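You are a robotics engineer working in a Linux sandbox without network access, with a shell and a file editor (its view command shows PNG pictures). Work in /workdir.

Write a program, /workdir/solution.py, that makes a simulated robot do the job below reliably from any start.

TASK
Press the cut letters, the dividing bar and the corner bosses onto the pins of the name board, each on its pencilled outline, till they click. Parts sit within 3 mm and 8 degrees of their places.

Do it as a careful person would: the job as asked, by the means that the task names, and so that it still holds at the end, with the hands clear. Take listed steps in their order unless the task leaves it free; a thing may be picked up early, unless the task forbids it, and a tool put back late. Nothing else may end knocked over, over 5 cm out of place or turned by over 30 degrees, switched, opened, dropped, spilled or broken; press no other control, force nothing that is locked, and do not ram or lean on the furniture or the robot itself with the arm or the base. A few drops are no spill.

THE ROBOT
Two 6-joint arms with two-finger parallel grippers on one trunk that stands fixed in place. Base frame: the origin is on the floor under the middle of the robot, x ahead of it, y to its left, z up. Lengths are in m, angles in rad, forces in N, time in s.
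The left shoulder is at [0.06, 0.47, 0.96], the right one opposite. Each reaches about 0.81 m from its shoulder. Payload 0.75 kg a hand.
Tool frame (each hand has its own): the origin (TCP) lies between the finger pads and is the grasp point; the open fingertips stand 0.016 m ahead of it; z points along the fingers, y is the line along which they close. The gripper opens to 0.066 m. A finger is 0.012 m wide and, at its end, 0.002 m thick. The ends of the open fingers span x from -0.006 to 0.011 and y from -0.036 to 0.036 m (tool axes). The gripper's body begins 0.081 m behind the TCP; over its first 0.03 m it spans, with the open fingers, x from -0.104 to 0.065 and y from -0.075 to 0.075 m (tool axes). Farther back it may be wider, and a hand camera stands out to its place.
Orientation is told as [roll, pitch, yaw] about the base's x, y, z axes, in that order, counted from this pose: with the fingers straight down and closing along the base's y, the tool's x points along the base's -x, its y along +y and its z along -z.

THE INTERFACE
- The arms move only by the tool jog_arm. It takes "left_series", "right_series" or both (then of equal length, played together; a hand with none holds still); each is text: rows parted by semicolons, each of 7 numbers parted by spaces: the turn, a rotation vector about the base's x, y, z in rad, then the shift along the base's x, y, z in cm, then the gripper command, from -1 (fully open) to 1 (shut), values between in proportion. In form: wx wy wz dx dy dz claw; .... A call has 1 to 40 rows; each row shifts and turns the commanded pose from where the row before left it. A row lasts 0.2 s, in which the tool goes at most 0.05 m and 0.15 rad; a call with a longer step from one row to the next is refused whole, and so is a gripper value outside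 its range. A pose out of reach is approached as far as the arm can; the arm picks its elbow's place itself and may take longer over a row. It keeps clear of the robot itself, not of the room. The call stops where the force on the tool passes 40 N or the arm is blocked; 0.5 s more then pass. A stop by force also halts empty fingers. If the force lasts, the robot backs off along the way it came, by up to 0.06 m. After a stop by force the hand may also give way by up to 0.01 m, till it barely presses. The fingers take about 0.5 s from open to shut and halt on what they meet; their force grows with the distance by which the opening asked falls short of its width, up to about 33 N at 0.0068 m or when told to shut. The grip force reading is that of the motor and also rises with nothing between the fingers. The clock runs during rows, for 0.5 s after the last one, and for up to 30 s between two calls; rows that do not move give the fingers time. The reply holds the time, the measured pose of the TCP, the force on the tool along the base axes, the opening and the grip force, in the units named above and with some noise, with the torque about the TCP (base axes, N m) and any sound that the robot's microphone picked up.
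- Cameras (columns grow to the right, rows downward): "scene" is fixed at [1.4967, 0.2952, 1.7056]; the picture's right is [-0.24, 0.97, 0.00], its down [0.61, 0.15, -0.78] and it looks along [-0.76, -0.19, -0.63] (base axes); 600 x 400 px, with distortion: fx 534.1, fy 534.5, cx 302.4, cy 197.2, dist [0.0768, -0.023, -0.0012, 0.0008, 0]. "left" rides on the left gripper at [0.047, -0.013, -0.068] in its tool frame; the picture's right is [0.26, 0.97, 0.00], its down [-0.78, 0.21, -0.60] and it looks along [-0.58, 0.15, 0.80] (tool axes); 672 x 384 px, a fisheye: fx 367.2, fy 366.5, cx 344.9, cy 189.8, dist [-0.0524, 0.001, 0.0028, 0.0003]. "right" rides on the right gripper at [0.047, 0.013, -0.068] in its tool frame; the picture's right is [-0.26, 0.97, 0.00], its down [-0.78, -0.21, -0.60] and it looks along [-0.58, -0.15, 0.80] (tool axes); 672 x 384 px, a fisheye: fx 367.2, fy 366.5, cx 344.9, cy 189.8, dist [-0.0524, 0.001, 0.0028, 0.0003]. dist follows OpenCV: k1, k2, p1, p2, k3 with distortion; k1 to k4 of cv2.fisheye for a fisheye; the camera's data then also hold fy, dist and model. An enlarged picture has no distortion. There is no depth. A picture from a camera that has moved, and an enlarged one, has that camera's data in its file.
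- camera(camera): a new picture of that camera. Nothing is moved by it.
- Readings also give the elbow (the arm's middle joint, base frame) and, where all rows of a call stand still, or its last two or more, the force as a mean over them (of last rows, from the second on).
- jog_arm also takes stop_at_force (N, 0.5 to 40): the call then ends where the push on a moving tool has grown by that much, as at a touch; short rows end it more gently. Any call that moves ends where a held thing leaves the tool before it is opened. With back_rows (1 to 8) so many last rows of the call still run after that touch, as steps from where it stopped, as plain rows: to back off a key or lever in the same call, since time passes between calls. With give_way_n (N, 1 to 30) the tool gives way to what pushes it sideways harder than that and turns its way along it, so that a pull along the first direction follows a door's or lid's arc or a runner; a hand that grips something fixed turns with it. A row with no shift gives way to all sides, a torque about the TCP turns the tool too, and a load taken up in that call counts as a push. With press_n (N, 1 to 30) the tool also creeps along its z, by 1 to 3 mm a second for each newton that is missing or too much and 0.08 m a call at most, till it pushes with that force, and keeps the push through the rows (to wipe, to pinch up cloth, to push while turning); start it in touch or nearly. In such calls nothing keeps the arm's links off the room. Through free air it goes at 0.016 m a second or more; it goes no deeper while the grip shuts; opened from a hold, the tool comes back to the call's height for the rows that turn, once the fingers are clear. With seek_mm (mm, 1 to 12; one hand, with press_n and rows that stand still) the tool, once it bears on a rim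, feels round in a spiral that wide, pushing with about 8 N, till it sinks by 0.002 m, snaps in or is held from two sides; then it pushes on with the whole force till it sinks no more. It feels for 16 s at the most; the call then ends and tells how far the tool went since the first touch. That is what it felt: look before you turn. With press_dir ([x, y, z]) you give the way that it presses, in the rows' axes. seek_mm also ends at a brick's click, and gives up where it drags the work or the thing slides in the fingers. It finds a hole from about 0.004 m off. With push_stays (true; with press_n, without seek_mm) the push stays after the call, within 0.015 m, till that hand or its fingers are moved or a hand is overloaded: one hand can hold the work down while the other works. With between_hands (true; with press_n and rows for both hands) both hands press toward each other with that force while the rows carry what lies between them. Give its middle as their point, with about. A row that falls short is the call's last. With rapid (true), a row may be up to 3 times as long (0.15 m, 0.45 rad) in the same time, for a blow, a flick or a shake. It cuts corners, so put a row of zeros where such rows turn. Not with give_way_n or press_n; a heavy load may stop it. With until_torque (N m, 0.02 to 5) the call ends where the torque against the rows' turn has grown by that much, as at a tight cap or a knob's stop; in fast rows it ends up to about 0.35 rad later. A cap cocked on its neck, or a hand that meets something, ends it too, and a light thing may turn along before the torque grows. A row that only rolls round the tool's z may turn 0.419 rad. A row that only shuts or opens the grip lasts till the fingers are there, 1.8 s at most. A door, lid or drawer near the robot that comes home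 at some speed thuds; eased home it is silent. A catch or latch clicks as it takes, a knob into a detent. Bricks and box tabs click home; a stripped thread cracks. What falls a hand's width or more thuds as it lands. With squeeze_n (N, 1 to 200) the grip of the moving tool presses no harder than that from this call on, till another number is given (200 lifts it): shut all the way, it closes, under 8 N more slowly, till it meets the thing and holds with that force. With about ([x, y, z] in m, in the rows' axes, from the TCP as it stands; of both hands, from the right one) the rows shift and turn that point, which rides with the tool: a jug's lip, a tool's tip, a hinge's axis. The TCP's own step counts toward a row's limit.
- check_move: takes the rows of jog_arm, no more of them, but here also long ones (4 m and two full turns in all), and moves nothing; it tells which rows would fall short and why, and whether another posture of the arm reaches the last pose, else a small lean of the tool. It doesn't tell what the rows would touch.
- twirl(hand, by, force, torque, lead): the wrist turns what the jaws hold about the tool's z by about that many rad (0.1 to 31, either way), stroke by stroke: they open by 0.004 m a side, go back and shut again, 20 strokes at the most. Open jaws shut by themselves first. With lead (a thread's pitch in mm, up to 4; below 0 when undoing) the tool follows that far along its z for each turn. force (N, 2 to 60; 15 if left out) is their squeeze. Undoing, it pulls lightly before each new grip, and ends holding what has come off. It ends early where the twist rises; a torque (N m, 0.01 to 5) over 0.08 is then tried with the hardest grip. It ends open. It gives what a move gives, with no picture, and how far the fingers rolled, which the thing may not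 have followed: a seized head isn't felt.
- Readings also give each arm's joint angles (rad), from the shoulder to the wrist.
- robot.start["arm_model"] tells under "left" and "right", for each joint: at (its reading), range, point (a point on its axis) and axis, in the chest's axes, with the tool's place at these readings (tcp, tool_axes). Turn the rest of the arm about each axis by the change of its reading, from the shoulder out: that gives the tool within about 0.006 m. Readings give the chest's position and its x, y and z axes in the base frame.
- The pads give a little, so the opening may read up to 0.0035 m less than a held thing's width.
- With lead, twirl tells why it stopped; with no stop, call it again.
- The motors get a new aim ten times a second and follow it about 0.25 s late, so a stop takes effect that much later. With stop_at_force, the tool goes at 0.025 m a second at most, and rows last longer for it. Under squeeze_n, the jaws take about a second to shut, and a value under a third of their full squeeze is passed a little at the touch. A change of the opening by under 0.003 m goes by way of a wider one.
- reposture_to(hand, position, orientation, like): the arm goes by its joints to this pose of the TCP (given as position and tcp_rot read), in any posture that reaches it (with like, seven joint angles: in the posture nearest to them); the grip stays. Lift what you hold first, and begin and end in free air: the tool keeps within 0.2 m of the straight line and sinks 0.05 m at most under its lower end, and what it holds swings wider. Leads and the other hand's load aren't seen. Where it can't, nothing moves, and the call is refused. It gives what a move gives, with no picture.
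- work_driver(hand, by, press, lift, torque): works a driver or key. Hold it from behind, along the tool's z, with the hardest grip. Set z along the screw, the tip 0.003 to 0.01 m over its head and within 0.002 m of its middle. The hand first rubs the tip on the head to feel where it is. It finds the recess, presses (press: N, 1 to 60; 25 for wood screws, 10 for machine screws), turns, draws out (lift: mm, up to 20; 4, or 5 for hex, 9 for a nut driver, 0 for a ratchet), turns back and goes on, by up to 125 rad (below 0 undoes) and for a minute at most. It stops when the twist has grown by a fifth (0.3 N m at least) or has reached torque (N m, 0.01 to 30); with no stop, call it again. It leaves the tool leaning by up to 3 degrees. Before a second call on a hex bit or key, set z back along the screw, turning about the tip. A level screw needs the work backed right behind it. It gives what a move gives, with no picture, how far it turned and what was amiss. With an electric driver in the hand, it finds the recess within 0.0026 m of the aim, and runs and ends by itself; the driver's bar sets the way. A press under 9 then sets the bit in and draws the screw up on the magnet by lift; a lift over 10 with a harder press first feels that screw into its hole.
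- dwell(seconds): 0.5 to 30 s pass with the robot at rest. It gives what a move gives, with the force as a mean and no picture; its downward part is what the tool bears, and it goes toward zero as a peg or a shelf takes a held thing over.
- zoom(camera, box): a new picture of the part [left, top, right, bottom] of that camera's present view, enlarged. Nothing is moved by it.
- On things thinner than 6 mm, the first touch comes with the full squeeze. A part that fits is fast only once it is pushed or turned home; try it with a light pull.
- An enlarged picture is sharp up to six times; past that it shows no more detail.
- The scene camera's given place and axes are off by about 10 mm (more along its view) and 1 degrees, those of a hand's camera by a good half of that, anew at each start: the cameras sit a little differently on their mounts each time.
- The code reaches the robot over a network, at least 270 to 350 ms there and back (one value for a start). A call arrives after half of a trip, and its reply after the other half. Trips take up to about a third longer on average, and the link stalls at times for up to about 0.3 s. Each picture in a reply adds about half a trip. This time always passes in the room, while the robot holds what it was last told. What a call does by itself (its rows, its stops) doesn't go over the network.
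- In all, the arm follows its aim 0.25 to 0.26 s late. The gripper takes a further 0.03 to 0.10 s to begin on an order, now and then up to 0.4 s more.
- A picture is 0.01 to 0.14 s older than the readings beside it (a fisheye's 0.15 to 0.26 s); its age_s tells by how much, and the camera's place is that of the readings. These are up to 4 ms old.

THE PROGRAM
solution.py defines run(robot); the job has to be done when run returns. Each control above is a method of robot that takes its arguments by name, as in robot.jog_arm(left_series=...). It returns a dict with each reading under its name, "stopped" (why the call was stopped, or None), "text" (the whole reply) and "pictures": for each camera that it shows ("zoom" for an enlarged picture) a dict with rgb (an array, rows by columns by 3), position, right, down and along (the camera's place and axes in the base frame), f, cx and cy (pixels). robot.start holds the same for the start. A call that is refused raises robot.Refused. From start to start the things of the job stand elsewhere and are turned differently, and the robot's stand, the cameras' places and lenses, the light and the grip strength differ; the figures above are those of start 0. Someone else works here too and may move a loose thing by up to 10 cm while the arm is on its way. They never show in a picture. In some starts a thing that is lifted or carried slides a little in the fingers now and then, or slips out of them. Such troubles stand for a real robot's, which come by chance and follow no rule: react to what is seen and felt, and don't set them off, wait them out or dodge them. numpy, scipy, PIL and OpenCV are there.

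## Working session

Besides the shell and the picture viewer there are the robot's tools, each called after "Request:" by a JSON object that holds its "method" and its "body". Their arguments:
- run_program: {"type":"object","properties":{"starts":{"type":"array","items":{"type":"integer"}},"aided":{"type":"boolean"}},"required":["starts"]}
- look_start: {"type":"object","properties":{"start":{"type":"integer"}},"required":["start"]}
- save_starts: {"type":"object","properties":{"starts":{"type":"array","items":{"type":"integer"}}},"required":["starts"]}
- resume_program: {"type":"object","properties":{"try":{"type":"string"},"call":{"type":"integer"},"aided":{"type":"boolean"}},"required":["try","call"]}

Start 0 reads:
time: 0.0
left_position: [0.3065, 0.1781, 1.0766]
left_tcp_rot: [0.009, 0.007, -0.002]
left_force: [-0.2, 0.2, -0.8]
left_wrist_torque: [-0.03, 0.03, 0.03]
left_grip_width: 0.0658
left_finger_force: 0.1
left_joint angles: [0.869, 0.086, 0.0, 1.41, 0.0, 1.658, 0.867]
left_elbow: [0.1111, 0.4058, 1.2551]
right_position: [0.3383, -0.1041, 0.9734]
right_tcp_rot: [-0.01, 0.007, 0.0]
right_force: [0.0, -0.3, 0.5]
right_wrist_torque: [0.02, 0.02, 0.01]
right_grip_width: 0.0657
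right_finger_force: 0.0
right_joint angles: [0.92, 0.375, 0.0, 1.342, 0.0, 1.436, 0.92]
right_elbow: [0.1597, -0.3384, 1.2162]
chest position: [0.0001, -0.0001, 0.9598]
chest axes: [[1.0, 0.0, 0.0], [0.0, 1.0, 0.0], [0.0, 0.0, 1.0]]
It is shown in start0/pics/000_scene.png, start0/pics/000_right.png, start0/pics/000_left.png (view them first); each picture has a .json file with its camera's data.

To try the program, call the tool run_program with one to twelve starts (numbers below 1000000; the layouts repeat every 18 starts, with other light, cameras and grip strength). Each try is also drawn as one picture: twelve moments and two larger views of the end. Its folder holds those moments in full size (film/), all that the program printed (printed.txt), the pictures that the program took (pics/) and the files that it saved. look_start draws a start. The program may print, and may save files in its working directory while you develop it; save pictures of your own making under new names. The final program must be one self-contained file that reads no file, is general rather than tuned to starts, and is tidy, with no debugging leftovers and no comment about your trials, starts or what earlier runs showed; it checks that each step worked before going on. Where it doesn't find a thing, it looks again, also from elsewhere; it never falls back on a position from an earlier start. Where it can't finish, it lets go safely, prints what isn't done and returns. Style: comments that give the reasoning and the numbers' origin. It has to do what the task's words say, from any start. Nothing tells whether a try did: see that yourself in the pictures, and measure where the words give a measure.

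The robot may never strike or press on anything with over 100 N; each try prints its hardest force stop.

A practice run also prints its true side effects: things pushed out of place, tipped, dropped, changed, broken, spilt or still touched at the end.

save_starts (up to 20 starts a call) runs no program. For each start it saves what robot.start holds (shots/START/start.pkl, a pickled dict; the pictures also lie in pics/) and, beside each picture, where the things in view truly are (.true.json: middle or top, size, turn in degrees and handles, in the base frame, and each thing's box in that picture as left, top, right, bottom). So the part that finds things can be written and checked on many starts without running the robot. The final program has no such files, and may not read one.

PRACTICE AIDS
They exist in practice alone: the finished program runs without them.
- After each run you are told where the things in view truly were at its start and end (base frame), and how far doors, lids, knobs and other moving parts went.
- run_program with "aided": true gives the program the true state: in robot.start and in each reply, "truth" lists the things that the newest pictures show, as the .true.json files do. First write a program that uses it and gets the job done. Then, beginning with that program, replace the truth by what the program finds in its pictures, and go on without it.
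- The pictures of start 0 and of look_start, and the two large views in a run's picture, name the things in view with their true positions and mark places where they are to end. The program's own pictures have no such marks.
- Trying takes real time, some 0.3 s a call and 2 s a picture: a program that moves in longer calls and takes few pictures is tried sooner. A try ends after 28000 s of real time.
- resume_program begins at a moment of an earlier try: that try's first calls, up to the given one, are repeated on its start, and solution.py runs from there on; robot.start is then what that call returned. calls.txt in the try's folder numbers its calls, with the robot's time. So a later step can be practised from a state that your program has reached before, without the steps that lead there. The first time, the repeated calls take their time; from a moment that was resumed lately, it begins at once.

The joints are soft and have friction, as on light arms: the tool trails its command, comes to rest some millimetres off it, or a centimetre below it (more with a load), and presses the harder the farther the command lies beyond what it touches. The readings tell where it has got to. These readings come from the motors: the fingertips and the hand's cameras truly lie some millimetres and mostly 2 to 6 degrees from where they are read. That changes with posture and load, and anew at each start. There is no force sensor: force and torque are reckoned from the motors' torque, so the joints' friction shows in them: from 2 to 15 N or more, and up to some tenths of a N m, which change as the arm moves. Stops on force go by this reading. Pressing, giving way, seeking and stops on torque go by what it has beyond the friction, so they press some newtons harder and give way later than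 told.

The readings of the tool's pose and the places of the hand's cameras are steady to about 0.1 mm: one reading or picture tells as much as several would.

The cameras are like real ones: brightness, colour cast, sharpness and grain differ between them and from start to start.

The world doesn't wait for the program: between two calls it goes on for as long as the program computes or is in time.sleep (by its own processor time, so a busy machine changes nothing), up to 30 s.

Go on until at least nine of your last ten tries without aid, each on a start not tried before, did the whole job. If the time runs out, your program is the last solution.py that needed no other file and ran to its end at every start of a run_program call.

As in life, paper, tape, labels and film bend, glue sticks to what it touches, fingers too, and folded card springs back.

```bash
cd /workdir; ls -laR . | head -50; for f in start0/pics/*.json; do echo $f; cat $f; echo; done; nproc; free -g; python3 -c "import cv2, numpy, scipy; print(cv2.__version__, numpy.__version__, scipy.__version__)"
```

```text
.:
total 16
drwxr-xr-x  4 agent agent 4096 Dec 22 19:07 .
drwxr-xr-x 22 root  root  4096 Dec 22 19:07 ..
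drwxr-xr-x  2 agent agent 4096 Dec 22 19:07 pics
drwxr-xr-x  3 agent agent 4096 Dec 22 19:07 start0

./pics:
total 8
drwxr-xr-x 2 agent agent 4096 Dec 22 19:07 .
drwxr-xr-x 4 agent agent 4096 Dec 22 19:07 ..

./start0:
total 12
drwxr-xr-x 3 agent agent 4096 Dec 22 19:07 .
drwxr-xr-x 4 agent agent 4096 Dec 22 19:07 ..
drwxr-xr-x 2 agent agent 4096 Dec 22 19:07 pics

./start0/pics:
total 1008
drwxr-xr-x 2 agent agent   4096 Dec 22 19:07 .
drwxr-xr-x 3 agent agent   4096 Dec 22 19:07 ..
-rw-r--r-- 1 agent agent    272 Jan  1  1970 000_left.json
-rw-r--r-- 1 agent agent 335207 Jan  1  1970 000_left.png
-rw-r--r-- 1 agent agent    275 Jan  1  1970 000_right.json
-rw-r--r-- 1 agent agent 338105 Jan  1  1970 000_right.png
-rw-r--r-- 1 agent agent    272 Jan  1  1970 000_scene.json
-rw-r--r-- 1 agent agent 332338 Jan  1  1970 000_scene.png
start0/pics/000_left.json
{"position": [0.2593, 0.1649, 1.1455], "right": [-0.2553, 0.9668, 0.0101], "down": [0.7793, 0.1995, 0.594], "along": [0.5724, 0.1595, -0.8043], "f": 367.2, "cx": 344.9, "cy": 189.8, "fy": 366.5, "dist": [-0.0524, 0.001, 0.0028, 0.0003], "model": "fisheye", "age_s": 0.179}
start0/pics/000_right.json
{"position": [0.2917, -0.0915, 1.041], "right": [0.2552, 0.9668, -0.0114], "down": [0.7793, -0.1987, 0.5944], "along": [0.5723, -0.1605, -0.8042], "f": 367.2, "cx": 344.9, "cy": 189.8, "fy": 366.5, "dist": [-0.0524, 0.001, 0.0028, 0.0003], "model": "fisheye", "age_s": 0.253}
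start0/pics/000_scene.json
{"position": [1.4967, 0.2952, 1.7056], "right": [-0.2377, 0.9713, 0.0], "down": [0.609, 0.149, -0.779], "along": [-0.7567, -0.1851, -0.627], "f": 534.1, "cx": 302.4, "cy": 197.2, "fy": 534.5, "dist": [0.0768, -0.023, -0.0012, 0.0008, 0], "model": "radial", "age_s": 0.119}
2
               total        used        free      shared  buff/cache   available
Mem:               3           0           3           0           0           3
Swap:              0           0           0
4.12.0 2.3.5 1.16.1
```

View /workdir/start0/pics/000_scene.png

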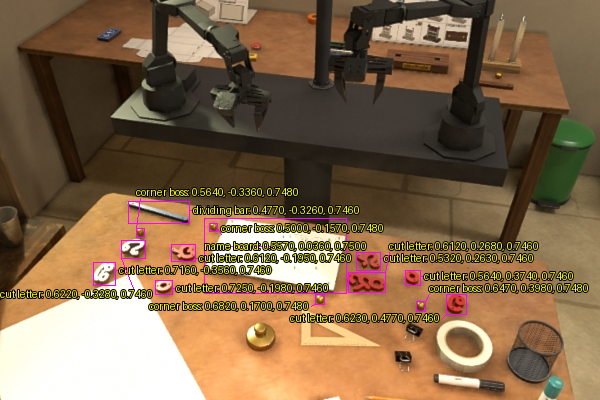

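View /workdir/start0/pics/000_right.png

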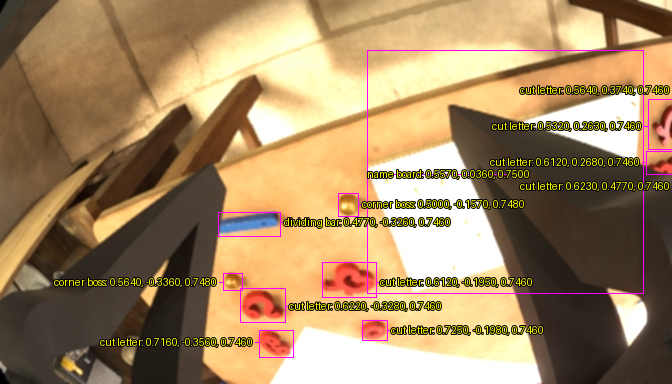

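View /workdir/start0/pics/000_left.png

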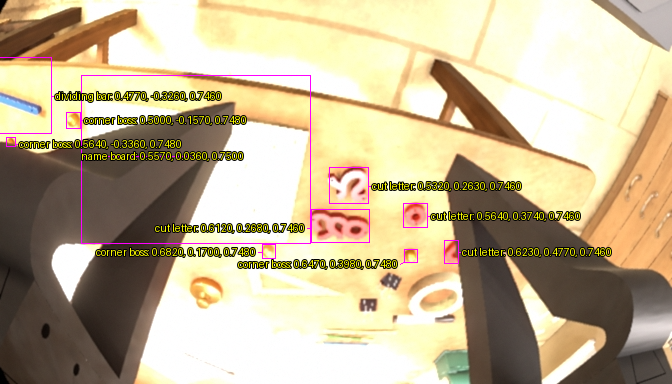

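Request:
{"method": "save_starts", "body": {"starts": [0,1,2,3,4,5,6,7,8,9,10,11,12,13,14,15,16,17]}}

```text
shots/0: start.pkl, pics/000_scene.true.json, pics/000_right.true.json, pics/000_left.true.json
shots/1: start.pkl, pics/000_scene.true.json, pics/000_right.true.json, pics/000_left.true.json
shots/2: start.pkl, pics/000_scene.true.json, pics/000_right.true.json, pics/000_left.true.json
shots/3: start.pkl, pics/000_scene.true.json, pics/000_right.true.json, pics/000_left.true.json
shots/4: start.pkl, pics/000_scene.true.json, pics/000_right.true.json, pics/000_left.true.json
shots/5: start.pkl, pics/000_scene.true.json, pics/000_right.true.json, pics/000_left.true.json
shots/6: start.pkl, pics/000_scene.true.json, pics/000_right.true.json, pics/000_left.true.json
shots/7: start.pkl, pics/000_scene.true.json, pics/000_right.true.json, pics/000_left.true.json
shots/8: start.pkl, pics/000_scene.true.json, pics/000_right.true.json, pics/000_left.true.json
shots/9: start.pkl, pics/000_scene.true.json, pics/000_right.true.json, pics/000_left.true.json
shots/10: start.pkl, pics/000_scene.true.json, pics/000_right.true.json, pics/000_left.true.json
shots/11: start.pkl, pics/000_scene.true.json, pics/000_right.true.json, pics/000_left.true.json
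shots/12: start.pkl, pics/000_scene.true.json, pics/000_right.true.json, pics/000_left.true.json
shots/13: start.pkl, pics/000_scene.true.json, pics/000_right.true.json, pics/000_left.true.json
shots/14: start.pkl, pics/000_scene.true.json, pics/000_right.true.json, pics/000_left.true.json
shots/15: start.pkl, pics/000_scene.true.json, pics/000_right.true.json, pics/000_left.true.json
shots/16: start.pkl, pics/000_scene.true.json, pics/000_right.true.json, pics/000_left.true.json
shots/17: start.pkl, pics/000_scene.true.json, pics/000_right.true.json, pics/000_left.true.json
```

```bash
cd /workdir; ls -R shots/0; cat shots/0/pics/000_scene.true.json; echo; python3 -c "
import pickle
d=pickle.load(open('shots/0/start.pkl','rb'))
for k,v in d.items():
    if k=='pictures':
        for c,p in v.items(): print(c,{a:(b if a!='rgb' else b.shape) for a,b in p.items()})
    else: print(k,repr(v))
"
```

```text
shots/0:
pics
start.pkl

shots/0/pics:
000_left.json
000_left.png
000_left.true.json
000_right.json
000_right.png
000_right.true.json
000_scene.json
000_scene.png
000_scene.true.json
{"time_s": 0.0, "things": [{"name": "name board", "centre": [0.557, 0.036, 0.75], "size": [0.32, 0.19, 0.021], "yaw": -90.0, "tilt": 0, "foot_top_z": [0.74, 0.761], "box": [204, 218, 346, 293]}, {"name": "cut letter", "centre": [0.716, -0.356, 0.746], "size": [0.06, 0.036, 0.012], "yaw": 5.0, "tilt": 0, "foot_top_z": [0.74, 0.752], "box": [93, 262, 115, 285]}, {"name": "cut letter", "centre": [0.532, 0.263, 0.746], "size": [0.052, 0.052, 0.012], "yaw": -163.0, "tilt": 0, "foot_top_z": [0.74, 0.752], "box": [356, 252, 380, 270]}, {"name": "cut letter", "centre": [0.725, -0.198, 0.746], "size": [0.037, 0.032, 0.012], "yaw": -67.0, "tilt": 0, "foot_top_z": [0.74, 0.752], "box": [155, 280, 172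, 294]}, {"name": "cut letter", "centre": [0.612, -0.195, 0.746], "size": [0.051, 0.052, 0.012], "yaw": -147.0, "tilt": 0, "foot_top_z": [0.74, 0.752], "box": [171, 244, 195, 261]}, {"name": "cut letter", "centre": [0.622, -0.328, 0.746], "size": [0.052, 0.051, 0.012], "yaw": -179.0, "tilt": 0, "foot_top_z": [0.74, 0.752], "box": [121, 240, 145, 258]}, {"name": "cut letter", "centre": [0.623, 0.477, 0.746], "size": [0.051, 0.036, 0.012], "yaw": -13.0, "tilt": 0, "foot_top_z": [0.74, 0.752], "box": [446, 294, 466, 314]}, {"name": "cut letter", "centre": [0.612, 0.268, 0.746], "size": [0.09, 0.052, 0.012], "yaw": -93.0, "tilt": 0, "foot_top_z": [0.74, 0.752], "box": [348, 272, 385, 292]}, {"name": "cut letter", "centre": [0.564, 0.374, 0.746], "size": [0.037, 0.032, 0.012], "yaw": -154.0, "tilt": 0, "foot_top_z": [0.74, 0.752], "box": [405, 270, 420, 285]}, {"name": "dividing bar", "centre": [0.477, -0.326, 0.746], "size": [0.19, 0.012, 0.012], "yaw": 81.0, "tilt": 0, "foot_top_z": [0.74, 0.752], "box": [128, 201, 189, 223]}, {"name": "corner boss", "centre": [0.5, -0.157, 0.748], "size": [0.019, 0.019, 0.017], "yaw": 83.0, "tilt": 0, "foot_top_z": [0.74, 0.757], "box": [209, 223, 217, 231]}, {"name": "corner boss", "centre": [0.564, -0.336, 0.748], "size": [0.019, 0.019, 0.017], "yaw": -151.0, "tilt": 0, "foot_top_z": [0.74, 0.757], "box": [136, 228, 144, 237]}, {"name": "corner boss", "centre": [0.647, 0.398, 0.748], "size": [0.019, 0.019, 0.017], "yaw": -154.0, "tilt": 0, "foot_top_z": [0.74, 0.757], "box": [416, 301, 425, 311]}, {"name": "corner boss", "centre": [0.682, 0.17, 0.748], "size": [0.019, 0.019, 0.017], "yaw": -7.0, "tilt": 0, "foot_top_z": [0.74, 0.757], "box": [315, 294, 324, 304]}]}
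stopped None
text 'time: 0.0\nleft_position: [0.3065, 0.1781, 1.0766]\nleft_tcp_rot: [0.009, 0.007, -0.002]\nleft_force: [-0.2, 0.2, -0.8]\nleft_wrist_torque: [-0.03, 0.03, 0.03]\nleft_grip_width: 0.0658\nleft_finger_force: 0.1\nleft_joint angles: [0.869, 0.086, 0.0, 1.41, 0.0, 1.658, 0.867]\nleft_elbow: [0.1111, 0.4058, 1.2551]\nright_position: [0.3383, -0.1041, 0.9734]\nright_tcp_rot: [-0.01, 0.007, 0.0]\nright_force: [0.0, -0.3, 0.5]\nright_wrist_torque: [0.02, 0.02, 0.01]\nright_grip_width: 0.0657\nright_finger_force: 0.0\nright_joint angles: [0.92, 0.375, 0.0, 1.342, 0.0, 1.436, 0.92]\nright_elbow: [0.1597, -0.3384, 1.2162]\nchest position: [0.0001, -0.0001, 0.9598]\nchest axes: [[1.0, 0.0, 0.0], [0.0, 1.0, 0.0], [0.0, 0.0, 1.0]]'
time 0.0
left_position [0.3065, 0.1781, 1.0766]
left_tcp_rot [0.009, 0.007, -0.002]
left_force [-0.2, 0.2, -0.8]
left_wrist_torque [-0.03, 0.03, 0.03]
left_grip_width 0.0658
left_finger_force 0.1
left_joint angles [0.869, 0.086, 0.0, 1.41, 0.0, 1.658, 0.867]
left_elbow [0.1111, 0.4058, 1.2551]
right_position [0.3383, -0.1041, 0.9734]
right_tcp_rot [-0.01, 0.007, 0.0]
right_force [0.0, -0.3, 0.5]
right_wrist_torque [0.02, 0.02, 0.01]
right_grip_width 0.0657
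right_finger_force 0.0
right_joint angles [0.92, 0.375, 0.0, 1.342, 0.0, 1.436, 0.92]
right_elbow [0.1597, -0.3384, 1.2162]
chest position [0.0001, -0.0001, 0.9598]
chest axes [[1.0, 0.0, 0.0], [0.0, 1.0, 0.0], [0.0, 0.0, 1.0]]
scene {'position': array([1.4967, 0.2952, 1.7056]), 'right': array([-0.2377,  0.9713,  0.    ]), 'down': array([ 0.609,  0.149, -0.779]), 'along': array([-0.7567, -0.1851, -0.627 ]), 'f': 534.1, 'cx': 302.4, 'cy': 197.2, 'fy': 534.5, 'dist': array([ 0.0768, -0.023 , -0.0012,  0.0008,  0.    ]), 'model': 'radial', 'age_s': 0.119, 'rgb': (400, 600, 3)}
right {'position': array([ 0.2917, -0.0915,  1.041 ]), 'right': array([ 0.2552,  0.9668, -0.0114]), 'down': array([ 0.7793, -0.1987,  0.5944]), 'along': array([ 0.5723, -0.1605, -0.8042]), 'f': 367.2, 'cx': 344.9, 'cy': 189.8, 'fy': 366.5, 'dist': array([-0.0524,  0.001 ,  0.0028,  0.0003]), 'model': 'fisheye', 'age_s': 0.253, 'rgb': (384, 672, 3)}
left {'position': array([0.2593, 0.1649, 1.1455]), 'right': array([-0.2553,  0.9668,  0.0101]), 'down': array([0.7793, 0.1995, 0.594 ]), 'along': array([ 0.5724,  0.1595, -0.8043]), 'f': 367.2, 'cx': 344.9, 'cy': 189.8, 'fy': 366.5, 'dist': array([-0.0524,  0.001 ,  0.0028,  0.0003]), 'model': 'fisheye', 'age_s': 0.179, 'rgb': (384, 672, 3)}
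arm_model {'left': {'at': [0.8697, 0.0857, 0.0, 1.40988, 0.00035, 1.65771, 0.86795], 'range': [[-3.05433, 3.05433], [-1.81514, 1.22173], [0.0, 0.0], [0.03491, 3.10669], [-3.05433, 3.05433], [-1.8326, 2.19911], [-3.05433, 3.05433]], 'point': [[0.06, 0.47, -0.048], [0.06, 0.47, 0.0], [0.06, 0.47, 0.0], [0.1148, 0.405, 0.2938], [0.2435, 0.2526, 0.3088], [0.3078, 0.1764, 0.3163], [0.307, 0.1773, 0.2116]], 'axis': [[0.0, 0.0, -1.0], [0.7642, 0.645, 0.0], [0.0, 0.0, 0.0], [0.7642, 0.645, 0.0], [-0.6432, 0.762, -0.0751], [0.7642, 0.645, -0.0003], [0.0078, -0.0087, 0.9999]], 'slides': [False, False, False, False, False, False, False], 'tcp': [0.3063, 0.1782, 0.1166], 'tool_axes': [[-1.0, 0.001, 0.007], [0.001, 1.0, 0.0087], [-0.007, 0.0087, -0.9999]]}, 'right': {'at': [0.92049, 0.37612, 0.0, 1.34198, -0.00035, 1.43658, 0.91944], 'range': [[-3.05433, 3.05433], [-1.81514, 1.22173], [0.0, 0.0], [0.03491, 3.10669], [-3.05433, 3.05433], [-1.8326, 2.19911], [-3.05433, 3.05433]], 'point': [[0.06, -0.47, -0.0481], [0.06, -0.47, 0.0], [0.06, -0.47, 0.0], [0.1602, -0.3382, 0.2572], [0.28, -0.1807, 0.2278], [0.3399, -0.102, 0.2131], [0.3391, -0.1031, 0.1084]], 'axis': [[0.0, 0.0, 1.0], [-0.7959, 0.6054, 0.0], [0.0, 0.0, 0.0], [-0.7959, 0.6054, 0.0], [0.5988, 0.7873, -0.1468], [-0.796, 0.6053, -0.0003], [-0.0077, -0.0107, -0.9999]], 'slides': [False, False, False, False, False, False, False], 'tcp': [0.3384, -0.1041, 0.0134], 'tool_axes': [[-1.0, -0.0003, 0.0069], [-0.0004, 0.9999, -0.0107], [-0.0069, -0.0107, -0.9999]]}}
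```

```bash
cd /workdir; mkdir -p v; python3 -c "
import cv2,numpy as np
for k in range(3):
    ims=[cv2.imread(f'shots/{i}/pics/000_scene.png') for i in range(6*k,6*k+6)]
    cv2.imwrite(f'v/sc{k}.png',np.vstack([np.hstack(ims[:3]),np.hstack(ims[3:])]))
"
python3 - <<'E'
import json
for i in range(18):
    t=json.load(open(f'/workdir/shots/{i}/pics/000_scene.true.json'))['things']
    print(i)
    for x in t: print('   ',x['name'],x['centre'],x['size'],x['yaw'],x['foot_top_z'])
E
```

```text
0
    name board [0.557, 0.036, 0.75] [0.32, 0.19, 0.021] -90.0 [0.74, 0.761]
    cut letter [0.716, -0.356, 0.746] [0.06, 0.036, 0.012] 5.0 [0.74, 0.752]
    cut letter [0.532, 0.263, 0.746] [0.052, 0.052, 0.012] -163.0 [0.74, 0.752]
    cut letter [0.725, -0.198, 0.746] [0.037, 0.032, 0.012] -67.0 [0.74, 0.752]
    cut letter [0.612, -0.195, 0.746] [0.051, 0.052, 0.012] -147.0 [0.74, 0.752]
    cut letter [0.622, -0.328, 0.746] [0.052, 0.051, 0.012] -179.0 [0.74, 0.752]
    cut letter [0.623, 0.477, 0.746] [0.051, 0.036, 0.012] -13.0 [0.74, 0.752]
    cut letter [0.612, 0.268, 0.746] [0.09, 0.052, 0.012] -93.0 [0.74, 0.752]
    cut letter [0.564, 0.374, 0.746] [0.037, 0.032, 0.012] -154.0 [0.74, 0.752]
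    dividing bar [0.477, -0.326, 0.746] [0.19, 0.012, 0.012] 81.0 [0.74, 0.752]
    corner boss [0.5, -0.157, 0.748] [0.019, 0.019, 0.017] 83.0 [0.74, 0.757]
    corner boss [0.564, -0.336, 0.748] [0.019, 0.019, 0.017] -151.0 [0.74, 0.757]
    corner boss [0.647, 0.398, 0.748] [0.019, 0.019, 0.017] -154.0 [0.74, 0.757]
    corner boss [0.682, 0.17, 0.748] [0.019, 0.019, 0.017] -7.0 [0.74, 0.757]
1
    name board [0.564, 0.143, 0.75] [0.32, 0.19, 0.021] -89.0 [0.74, 0.761]
    cut letter [0.554, -0.292, 0.746] [0.06, 0.036, 0.012] -121.0 [0.74, 0.752]
    cut letter [0.423, 0.479, 0.746] [0.052, 0.052, 0.012] -84.0 [0.74, 0.752]
    cut letter [0.464, -0.268, 0.746] [0.037, 0.032, 0.012] 107.0 [0.74, 0.752]
    cut letter [0.53, -0.084, 0.746] [0.051, 0.052, 0.012] -94.0 [0.74, 0.752]
    cut letter [0.624, -0.086, 0.746] [0.052, 0.051, 0.012] 116.0 [0.74, 0.752]
    cut letter [0.51, 0.53, 0.746] [0.051, 0.036, 0.012] 179.0 [0.74, 0.752]
    cut letter [0.656, 0.37, 0.746] [0.09, 0.052, 0.012] 83.0 [0.74, 0.752]
    cut letter [0.503, 0.347, 0.746] [0.037, 0.032, 0.012] 155.0 [0.74, 0.752]
    dividing bar [0.517, -0.193, 0.746] [0.19, 0.012, 0.012] -11.0 [0.74, 0.752]
    corner boss [0.43, -0.124, 0.748] [0.019, 0.019, 0.017] 133.0 [0.74, 0.757]
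    corner boss [0.425, 0.007, 0.748] [0.019, 0.019, 0.017] -59.0 [0.74, 0.757]
    corner boss [0.595, 0.458, 0.748] [0.019, 0.019, 0.017] 73.0 [0.74, 0.757]
    corner boss [0.442, 0.553, 0.748] [0.019, 0.019, 0.017] -22.0 [0.74, 0.757]Traceback (most recent call last):
  File "<stdin>", line 5, in <module>
KeyError: 'size'
```

View /workdir/v/sc0.png

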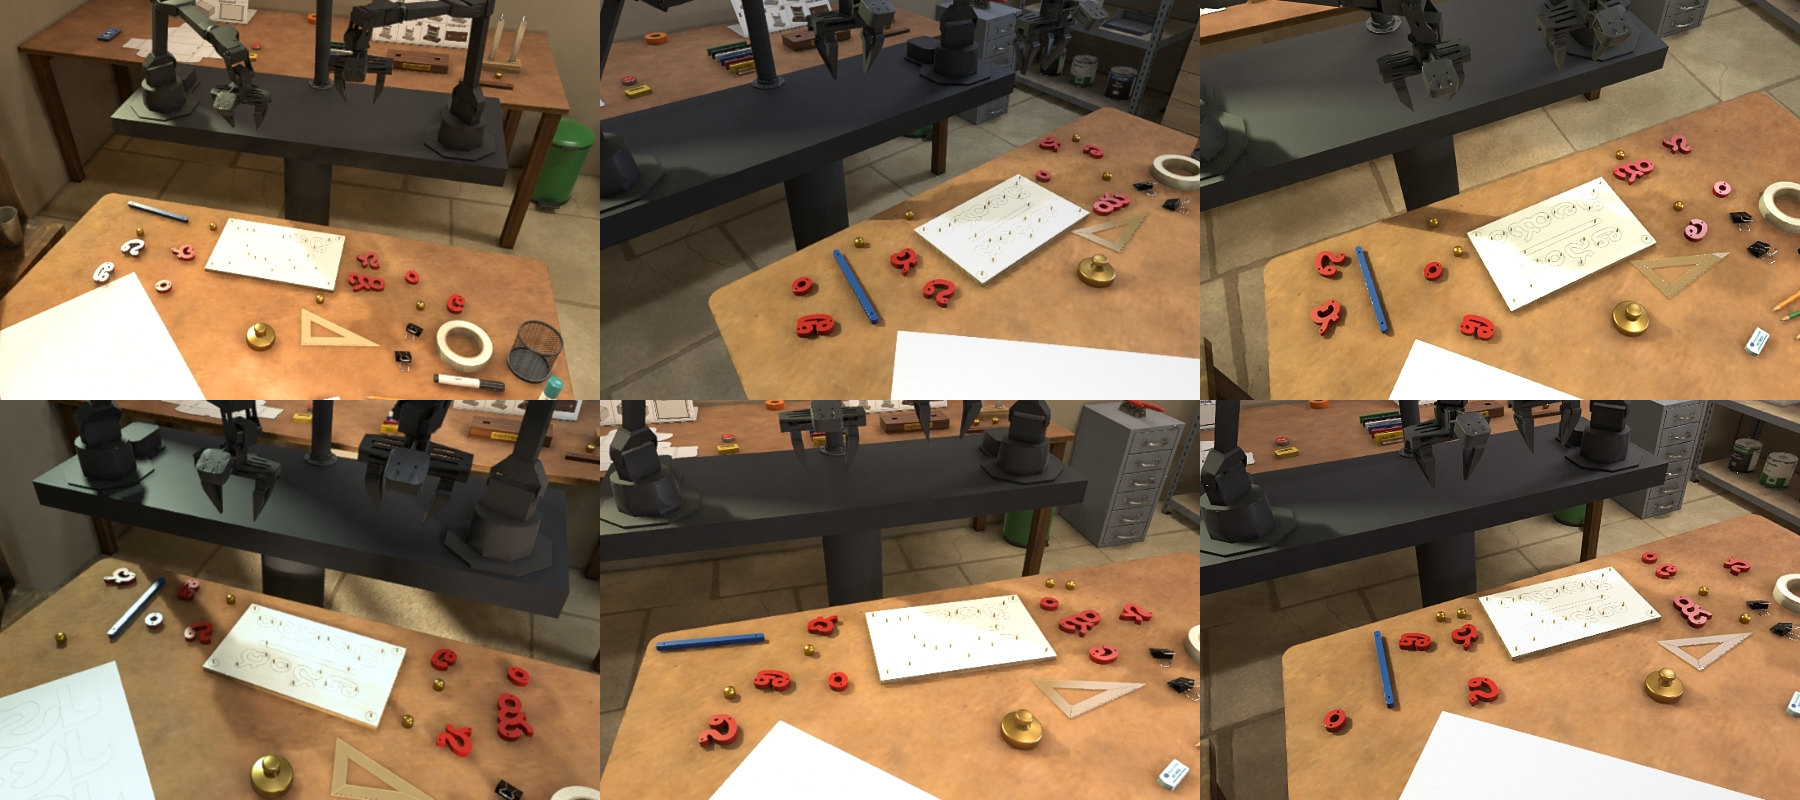

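```bash
cd /workdir; python3 - <<'E'
import json
for i in range(18):
    t=json.load(open(f'/workdir/shots/{i}/pics/000_scene.true.json'))['things']
    print(i, len(t))
    if i in(1,2):
        for x in t: print('   ',x)
    else:
        print('   ',' | '.join(f"{x['name'].split()[-1][:3]} {x['centre'][0]} {x['centre'][1]} {x.get('yaw')}" for x in t if 'centre' in x))
        print('   ',[x.get('size') for x in t if 'letter' in x['name']], t[0].get('foot_top_z'))
E
```

```text
0 14
    boa 0.557 0.036 -90.0 | let 0.716 -0.356 5.0 | let 0.532 0.263 -163.0 | let 0.725 -0.198 -67.0 | let 0.612 -0.195 -147.0 | let 0.622 -0.328 -179.0 | let 0.623 0.477 -13.0 | let 0.612 0.268 -93.0 | let 0.564 0.374 -154.0 | bar 0.477 -0.326 81.0 | bos 0.5 -0.157 83.0 | bos 0.564 -0.336 -151.0 | bos 0.647 0.398 -154.0 | bos 0.682 0.17 -7.0
    [[0.06, 0.036, 0.012], [0.052, 0.052, 0.012], [0.037, 0.032, 0.012], [0.051, 0.052, 0.012], [0.052, 0.051, 0.012], [0.051, 0.036, 0.012], [0.09, 0.052, 0.012], [0.037, 0.032, 0.012]] [0.74, 0.761]
1 16
    {'name': 'name board', 'centre': [0.564, 0.143, 0.75], 'size': [0.32, 0.19, 0.021], 'yaw': -89.0, 'tilt': 0, 'foot_top_z': [0.74, 0.761], 'box': [314, 174, 490, 288]}
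    {'name': 'cut letter', 'centre': [0.554, -0.292, 0.746], 'size': [0.06, 0.036, 0.012], 'yaw': -121.0, 'tilt': 0, 'foot_top_z': [0.74, 0.752], 'box': [196, 314, 234, 338]}
    {'name': 'cut letter', 'centre': [0.423, 0.479, 0.746], 'size': [0.052, 0.052, 0.012], 'yaw': -84.0, 'tilt': 0, 'foot_top_z': [0.74, 0.752], 'box': [439, 136, 461, 153]}
    {'name': 'cut letter', 'centre': [0.464, -0.268, 0.746], 'size': [0.037, 0.032, 0.012], 'yaw': 107.0, 'tilt': 0, 'foot_top_z': [0.74, 0.752], 'box': [192, 277, 212, 296]}
    {'name': 'cut letter', 'centre': [0.53, -0.084, 0.746], 'size': [0.051, 0.052, 0.012], 'yaw': -94.0, 'tilt': 0, 'foot_top_z': [0.74, 0.752], 'box': [290, 248, 317, 276]}
    {'name': 'cut letter', 'centre': [0.624, -0.086, 0.746], 'size': [0.052, 0.051, 0.012], 'yaw': 116.0, 'tilt': 0, 'foot_top_z': [0.74, 0.752], 'box': [323, 279, 355, 308]}
    {'name': 'cut letter', 'centre': [0.51, 0.53, 0.746], 'size': [0.051, 0.036, 0.012], 'yaw': 179.0, 'tilt': 0, 'foot_top_z': [0.74, 0.752], 'box': [483, 145, 504, 159]}
    {'name': 'cut letter', 'centre': [0.656, 0.37, 0.746], 'size': [0.09, 0.052, 0.012], 'yaw': 83.0, 'tilt': 0, 'foot_top_z': [0.74, 0.752], 'box': [492, 191, 530, 216]}
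    {'name': 'cut letter', 'centre': [0.503, 0.347, 0.746], 'size': [0.037, 0.032, 0.012], 'yaw': 155.0, 'tilt': 0, 'foot_top_z': [0.74, 0.752], 'box': [435, 170, 451, 182]}
    {'name': 'dividing bar', 'centre': [0.517, -0.193, 0.746], 'size': [0.19, 0.012, 0.012], 'yaw': -11.0, 'tilt': 0, 'foot_top_z': [0.74, 0.752], 'box': [233, 249, 278, 325]}
    {'name': 'corner boss', 'centre': [0.43, -0.124, 0.748], 'size': [0.019, 0.019, 0.017], 'yaw': 133.0, 'tilt': 0, 'foot_top_z': [0.74, 0.757], 'box': [254, 237, 264, 248]}
    {'name': 'corner boss', 'centre': [0.425, 0.007, 0.748], 'size': [0.019, 0.019, 0.017], 'yaw': -59.0, 'tilt': 0, 'foot_top_z': [0.74, 0.757], 'box': [305, 210, 314, 221]}
    {'name': 'corner boss', 'centre': [0.595, 0.458, 0.748], 'size': [0.019, 0.019, 0.017], 'yaw': 73.0, 'tilt': 0, 'foot_top_z': [0.74, 0.757], 'box': [502, 171, 512, 181]}
    {'name': 'corner boss', 'centre': [0.442, 0.553, 0.748], 'size': [0.019, 0.019, 0.017], 'yaw': -22.0, 'tilt': 0, 'foot_top_z': [0.74, 0.757], 'box': [471, 134, 480, 143]}
    {'name': 'clip jaw', 'centre': [0.67, 0.487, 0.754], 'moves': 'turns', 'axis': [0.34, 0.94, 0.0], 'pivot': [0.673, 0.486, 0.756], 'now': -0.0, 'shut_open': [0.0, 40.0], 'box': [533, 181, 557, 185]}
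    {'name': 'set square', 'centre': [0.693, 0.326, 0.741], 'size': [0.17, 0.098, 0.002], 'yaw': 102.0, 'tilt': 0, 'foot_top_z': [0.74, 0.742], 'box': [469, 210, 550, 254]}
2 15
    {'name': 'name board', 'centre': [0.515, 0.134, 0.75], 'size': [0.32, 0.19, 0.021], 'yaw': -87.0, 'tilt': 0, 'foot_top_z': [0.74, 0.761], 'box': [267, 177, 457, 314]}
    {'name': 'cut letter', 'centre': [0.619, -0.085, 0.746], 'size': [0.06, 0.036, 0.012], 'yaw': -131.0, 'tilt': 0, 'foot_top_z': [0.74, 0.752], 'box': [260, 314, 294, 341]}
    {'name': 'cut letter', 'centre': [0.398, 0.495, 0.746], 'size': [0.052, 0.052, 0.012], 'yaw': 167.0, 'tilt': 0, 'foot_top_z': [0.74, 0.752], 'box': [462, 134, 492, 154]}
    {'name': 'cut letter', 'centre': [0.481, -0.119, 0.746], 'size': [0.037, 0.032, 0.012], 'yaw': 117.0, 'tilt': 0, 'foot_top_z': [0.74, 0.752], 'box': [223, 262, 243, 281]}
    {'name': 'cut letter', 'centre': [0.49, -0.318, 0.746], 'size': [0.051, 0.052, 0.012], 'yaw': -82.0, 'tilt': 0, 'foot_top_z': [0.74, 0.752], 'box': [110, 299, 142, 337]}
    {'name': 'cut letter', 'centre': [0.384, -0.294, 0.746], 'size': [0.052, 0.051, 0.012], 'yaw': -121.0, 'tilt': 0, 'foot_top_z': [0.74, 0.752], 'box': [115, 251, 146, 278]}
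    {'name': 'cut letter', 'centre': [0.608, 0.388, 0.746], 'size': [0.051, 0.036, 0.012], 'yaw': 121.0, 'tilt': 0, 'foot_top_z': [0.74, 0.752], 'box': [484, 219, 507, 243]}
    {'name': 'cut letter', 'centre': [0.428, 0.366, 0.746], 'size': [0.09, 0.052, 0.012], 'yaw': -96.0, 'tilt': 0, 'foot_top_z': [0.74, 0.752], 'box': [413, 159, 454, 186]}
    {'name': 'cut letter', 'centre': [0.544, 0.501, 0.746], 'size': [0.037, 0.032, 0.012], 'yaw': 122.0, 'tilt': 0, 'foot_top_z': [0.74, 0.752], 'box': [512, 181, 531, 198]}
    {'name': 'dividing bar', 'centre': [0.465, -0.235, 0.746], 'size': [0.19, 0.012, 0.012], 'yaw': 0.0, 'tilt': 0, 'foot_top_z': [0.74, 0.752], 'box': [154, 245, 189, 334]}
    {'name': 'corner boss', 'centre': [0.459, -0.061, 0.748], 'size': [0.019, 0.019, 0.017], 'yaw': 118.0, 'tilt': 0, 'foot_top_z': [0.74, 0.757], 'box': [253, 245, 263, 257]}
    {'name': 'corner boss', 'centre': [0.374, -0.081, 0.748], 'size': [0.019, 0.019, 0.017], 'yaw': -177.0, 'tilt': 0, 'foot_top_z': [0.74, 0.757], 'box': [229, 217, 239, 228]}
    {'name': 'corner boss', 'centre': [0.37, 0.364, 0.748], 'size': [0.019, 0.019, 0.017], 'yaw': -172.0, 'tilt': 0, 'foot_top_z': [0.74, 0.757], 'box': [415, 150, 425, 160]}
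    {'name': 'corner boss', 'centre': [0.543, 0.394, 0.748], 'size': [0.019, 0.019, 0.017], 'yaw': -126.0, 'tilt': 0, 'foot_top_z': [0.74, 0.757], 'box': [473, 200, 484, 212]}
    {'name': 'set square', 'centre': [0.643, 0.326, 0.741], 'size': [0.17, 0.098, 0.002], 'yaw': 102.0, 'tilt': 0, 'foot_top_z': [0.74, 0.742], 'box': [429, 251, 531, 300]}
3 16
    boa 0.424 0.184 -93.0 | let 0.321 -0.117 8.0 | let 0.501 0.459 80.0 | let 0.431 -0.129 20.0 | let 0.337 -0.269 -108.0 | let 0.431 -0.032 -159.0 | let 0.337 0.417 -26.0 | let 0.429 0.542 3.0 | let 0.332 0.544 45.0 | bar 0.402 -0.183 0.0 | bos 0.319 -0.019 8.0 | bos 0.532 -0.263 -162.0 | bos 0.401 0.418 115.0 | bos 0.497 0.382 -149.0 | squ 0.593 0.376 102.0 | jaw 0.57 0.537 None
    [[0.06, 0.036, 0.012], [0.052, 0.052, 0.012], [0.037, 0.032, 0.012], [0.051, 0.052, 0.012], [0.052, 0.051, 0.012], [0.051, 0.036, 0.012], [0.09, 0.052, 0.012], [0.037, 0.032, 0.012]] [0.74, 0.761]
4 14
    boa 0.577 0.097 -94.0 | let 0.607 -0.245 -113.0 | let 0.609 0.46 -153.0 | let 0.64 -0.139 -167.0 | let 0.48 -0.144 61.0 | let 0.691 -0.328 80.0 | let 0.695 0.336 97.0 | let 0.609 0.348 -78.0 | let 0.533 0.316 -108.0 | bar 0.477 -0.349 83.0 | bos 0.617 -0.316 51.0 | bos 0.548 -0.178 -97.0 | bos 0.485 0.393 87.0 | bos 0.467 0.355 -99.0
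    [[0.06, 0.036, 0.012], [0.052, 0.052, 0.012], [0.037, 0.032, 0.012], [0.051, 0.052, 0.012], [0.052, 0.051, 0.012], [0.051, 0.036, 0.012], [0.09, 0.052, 0.012], [0.037, 0.032, 0.012]] [0.74, 0.761]
5 14
    boa 0.51 0.082 -95.0 | let 0.468 -0.229 -122.0 | let 0.543 0.505 94.0 | let 0.59 -0.402 144.0 | let 0.498 -0.136 -77.0 | let 0.634 -0.166 82.0 | let 0.492 0.352 -76.0 | let 0.627 0.307 -12.0 | let 0.432 0.354 95.0 | bar 0.506 -0.302 -8.0 | bos 0.429 -0.119 -97.0 | bos 0.42 -0.161 -173.0 | bos 0.586 0.372 -143.0 | bos 0.69 0.379 130.0
    [[0.06, 0.036, 0.012], [0.052, 0.052, 0.012], [0.037, 0.032, 0.012], [0.051, 0.052, 0.012], [0.052, 0.051, 0.012], [0.051, 0.036, 0.012], [0.09, 0.052, 0.012], [0.037, 0.032, 0.012]] [0.74, 0.761]
6 14
    boa 0.513 0.095 -86.0 | let 0.449 -0.121 -69.0 | let 0.693 0.274 -173.0 | let 0.64 -0.348 109.0 | let 0.652 -0.115 -5.0 | let 0.422 -0.39 19.0 | let 0.42 0.396 174.0 | let 0.509 0.331 87.0 | let 0.537 0.511 -62.0 | bar 0.515 -0.285 0.0 | bos 0.536 -0.115 11.0 | bos 0.652 -0.187 -89.0 | bos 0.691 0.374 -154.0 | bos 0.608 0.369 -89.0
    [[0.06, 0.036, 0.012], [0.052, 0.052, 0.012], [0.037, 0.032, 0.012], [0.051, 0.052, 0.012], [0.052, 0.051, 0.012], [0.051, 0.036, 0.012], [0.09, 0.052, 0.012], [0.037, 0.032, 0.012]] [0.74, 0.761]
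7 16
    boa 0.503 0.079 94.0 | let 0.478 -0.21 -84.0 | let 0.471 0.515 7.0 | let 0.548 -0.216 -79.0 | let 0.55 -0.135 -86.0 | let 0.664 -0.098 -17.0 | let 0.424 0.372 -63.0 | let 0.525 0.38 -169.0 | let 0.652 0.346 -77.0 | bar 0.488 -0.332 -138.0 | bos 0.451 -0.129 -23.0 | bos 0.627 -0.271 -103.0 | bos 0.522 0.29 -76.0 | bos 0.552 0.46 103.0 | jaw 0.67 0.437 None | squ 0.693 0.276 102.0
    [[0.06, 0.036, 0.012], [0.052, 0.052, 0.012], [0.037, 0.032, 0.012], [0.051, 0.052, 0.012], [0.052, 0.051, 0.012], [0.051, 0.036, 0.012], [0.09, 0.052, 0.012], [0.037, 0.032, 0.012]] [0.74, 0.761]
8 14
    boa 0.535 0.09 -90.0 | let 0.667 -0.328 115.0 | let 0.461 0.381 -19.0 | let 0.606 -0.223 -84.0 | let 0.513 -0.162 -98.0 | let 0.638 -0.117 -79.0 | let 0.483 0.467 119.0 | let 0.573 0.361 -83.0 | let 0.574 0.457 16.0 | bar 0.466 -0.367 -154.0 | bos 0.413 -0.117 -26.0 | bos 0.601 -0.276 149.0 | bos 0.633 0.295 63.0 | bos 0.448 0.299 132.0
    [[0.06, 0.036, 0.012], [0.052, 0.052, 0.012], [0.037, 0.032, 0.012], [0.051, 0.052, 0.012], [0.052, 0.051, 0.012], [0.051, 0.036, 0.012], [0.09, 0.052, 0.012], [0.037, 0.032, 0.012]] [0.74, 0.761]
9 14
    boa 0.51 0.095 -82.0 | let 0.485 -0.238 -79.0 | let 0.456 0.34 -16.0 | let 0.605 -0.219 54.0 | let 0.506 -0.124 -86.0 | let 0.621 -0.129 -99.0 | let 0.477 0.542 173.0 | let 0.574 0.332 -95.0 | let 0.535 0.446 -47.0 | bar 0.535 -0.333 5.0 | bos 0.429 -0.158 -60.0 | bos 0.414 -0.2 29.0 | bos 0.447 0.438 -153.0 | bos 0.654 0.239 5.0
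    [[0.06, 0.036, 0.012], [0.052, 0.052, 0.012], [0.037, 0.032, 0.012], [0.051, 0.052, 0.012], [0.052, 0.051, 0.012], [0.051, 0.036, 0.012], [0.09, 0.052, 0.012], [0.037, 0.032, 0.012]] [0.74, 0.761]
10 16
    boa 0.451 0.17 -93.0 | let 0.54 -0.31 149.0 | let 0.526 0.56 -177.0 | let 0.47 -0.13 79.0 | let 0.486 -0.055 -83.0 | let 0.629 0.035 115.0 | let 0.624 0.328 -142.0 | let 0.585 0.404 2.0 | let 0.408 0.426 -11.0 | bar 0.47 -0.239 -3.0 | bos 0.569 -0.101 59.0 | bos 0.394 -0.042 106.0 | bos 0.385 0.512 -74.0 | bos 0.458 0.467 -114.0 | jaw 0.62 0.487 None | cli 0.626 0.485 160.0
    [[0.06, 0.036, 0.012], [0.052, 0.052, 0.012], [0.037, 0.032, 0.012], [0.051, 0.052, 0.012], [0.052, 0.051, 0.012], [0.051, 0.036, 0.012], [0.09, 0.052, 0.012], [0.037, 0.032, 0.012]] [0.74, 0.761]
11 14
    boa 0.551 0.123 -88.0 | let 0.595 -0.173 100.0 | let 0.523 0.489 -131.0 | let 0.675 -0.17 -157.0 | let 0.507 -0.115 -117.0 | let 0.588 -0.399 -4.0 | let 0.48 0.359 -170.0 | let 0.655 0.351 163.0 | let 0.636 0.517 -18.0 | bar 0.6 -0.298 0.0 | bos 0.653 -0.085 -138.0 | bos 0.477 -0.266 63.0 | bos 0.575 0.387 150.0 | bos 0.46 0.447 -90.0
    [[0.06, 0.036, 0.012], [0.052, 0.052, 0.012], [0.037, 0.032, 0.012], [0.051, 0.052, 0.012], [0.052, 0.051, 0.012], [0.051, 0.036, 0.012], [0.09, 0.052, 0.012], [0.037, 0.032, 0.012]] [0.74, 0.761]
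12 16
    boa 0.443 0.145 -89.0 | let 0.394 -0.358 30.0 | let 0.556 0.386 -25.0 | let 0.577 -0.062 -47.0 | let 0.332 -0.183 154.0 | let 0.416 -0.096 120.0 | let 0.47 0.438 -59.0 | let 0.367 0.461 104.0 | let 0.434 0.596 165.0 | bar 0.399 -0.252 1.0 | bos 0.477 -0.316 73.0 | bos 0.616 0.002 84.0 | bos 0.476 0.368 150.0 | bos 0.46 0.523 8.0 | jaw 0.57 0.487 None | cli 0.576 0.485 160.0
    [[0.06, 0.036, 0.012], [0.052, 0.052, 0.012], [0.037, 0.032, 0.012], [0.051, 0.052, 0.012], [0.052, 0.051, 0.012], [0.051, 0.036, 0.012], [0.09, 0.052, 0.012], [0.037, 0.032, 0.012]] [0.74, 0.761]
13 14
    boa 0.517 0.097 -91.0 | let 0.516 -0.403 164.0 | let 0.501 0.352 -84.0 | let 0.615 -0.202 16.0 | let 0.456 -0.131 -5.0 | let 0.543 -0.161 -110.0 | let 0.422 0.422 155.0 | let 0.653 0.334 18.0 | let 0.432 0.354 -36.0 | bar 0.557 -0.294 -3.0 | bos 0.519 -0.254 -8.0 | bos 0.456 -0.197 -32.0 | bos 0.485 0.424 112.0 | bos 0.563 0.325 81.0
    [[0.06, 0.036, 0.012], [0.052, 0.052, 0.012], [0.037, 0.032, 0.012], [0.051, 0.052, 0.012], [0.052, 0.051, 0.012], [0.051, 0.036, 0.012], [0.09, 0.052, 0.012], [0.037, 0.032, 0.012]] [0.74, 0.761]
14 16
    boa 0.466 0.135 -90.0 | let 0.406 -0.142 -3.0 | let 0.401 0.518 -147.0 | let 0.438 -0.349 -50.0 | let 0.408 -0.078 -81.0 | let 0.537 -0.098 -92.0 | let 0.488 0.599 83.0 | let 0.657 0.383 -180.0 | let 0.652 0.303 -66.0 | bar 0.464 -0.243 -2.0 | bos 0.436 -0.193 -42.0 | bos 0.642 -0.311 -33.0 | bos 0.548 0.445 157.0 | bos 0.503 0.457 96.0 | jaw 0.62 0.487 None | cli 0.625 0.485 160.0
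    [[0.06, 0.036, 0.012], [0.052, 0.052, 0.012], [0.037, 0.032, 0.012], [0.051, 0.052, 0.012], [0.052, 0.051, 0.012], [0.051, 0.036, 0.012], [0.09, 0.052, 0.012], [0.037, 0.032, 0.012]] [0.74, 0.761]
15 14
    boa 0.583 0.083 -94.0 | let 0.554 -0.243 -76.0 | let 0.739 0.345 174.0 | let 0.636 -0.211 55.0 | let 0.474 -0.152 -82.0 | let 0.669 -0.137 -94.0 | let 0.54 0.416 -68.0 | let 0.625 0.361 94.0 | let 0.486 0.34 -75.0 | bar 0.618 -0.319 -2.0 | bos 0.461 -0.291 95.0 | bos 0.621 -0.279 -49.0 | bos 0.597 0.437 -162.0 | bos 0.465 0.448 112.0
    [[0.06, 0.036, 0.012], [0.052, 0.052, 0.012], [0.037, 0.032, 0.012], [0.051, 0.052, 0.012], [0.052, 0.051, 0.012], [0.051, 0.036, 0.012], [0.09, 0.052, 0.012], [0.037, 0.032, 0.012]] [0.74, 0.761]
16 16
    boa 0.52 0.137 -85.0 | let 0.481 -0.34 36.0 | let 0.455 0.614 147.0 | let 0.504 -0.251 -8.0 | let 0.419 -0.083 -85.0 | let 0.536 -0.091 -138.0 | let 0.401 0.356 -77.0 | let 0.588 0.376 21.0 | let 0.39 0.489 -122.0 | bar 0.37 -0.222 -113.0 | bos 0.363 0.01 -12.0 | bos 0.362 -0.09 24.0 | bos 0.498 0.482 -150.0 | bos 0.504 0.348 48.0 | squ 0.643 0.326 102.0 | jaw 0.62 0.487 None
    [[0.06, 0.036, 0.012], [0.052, 0.052, 0.012], [0.037, 0.032, 0.012], [0.051, 0.052, 0.012], [0.052, 0.051, 0.012], [0.051, 0.036, 0.012], [0.09, 0.052, 0.012], [0.037, 0.032, 0.012]] [0.74, 0.761]
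17 14
    boa 0.466 0.184 -93.0 | let 0.455 -0.115 -96.0 | let 0.484 0.491 -116.0 | let 0.366 -0.078 -106.0 | let 0.451 -0.038 -98.0 | let 0.625 0.046 -106.0 | let 0.38 0.559 140.0 | let 0.475 0.606 -49.0 | let 0.371 0.489 -55.0 | bar 0.496 -0.26 174.0 | bos 0.532 -0.011 164.0 | bos 0.591 -0.16 105.0 | bos 0.498 0.382 -165.0 | bos 0.466 0.422 -84.0
    [[0.06, 0.036, 0.012], [0.052, 0.052, 0.012], [0.037, 0.032, 0.012], [0.051, 0.052, 0.012], [0.052, 0.051, 0.012], [0.051, 0.036, 0.012], [0.09, 0.052, 0.012], [0.037, 0.032, 0.012]] [0.74, 0.761]
```

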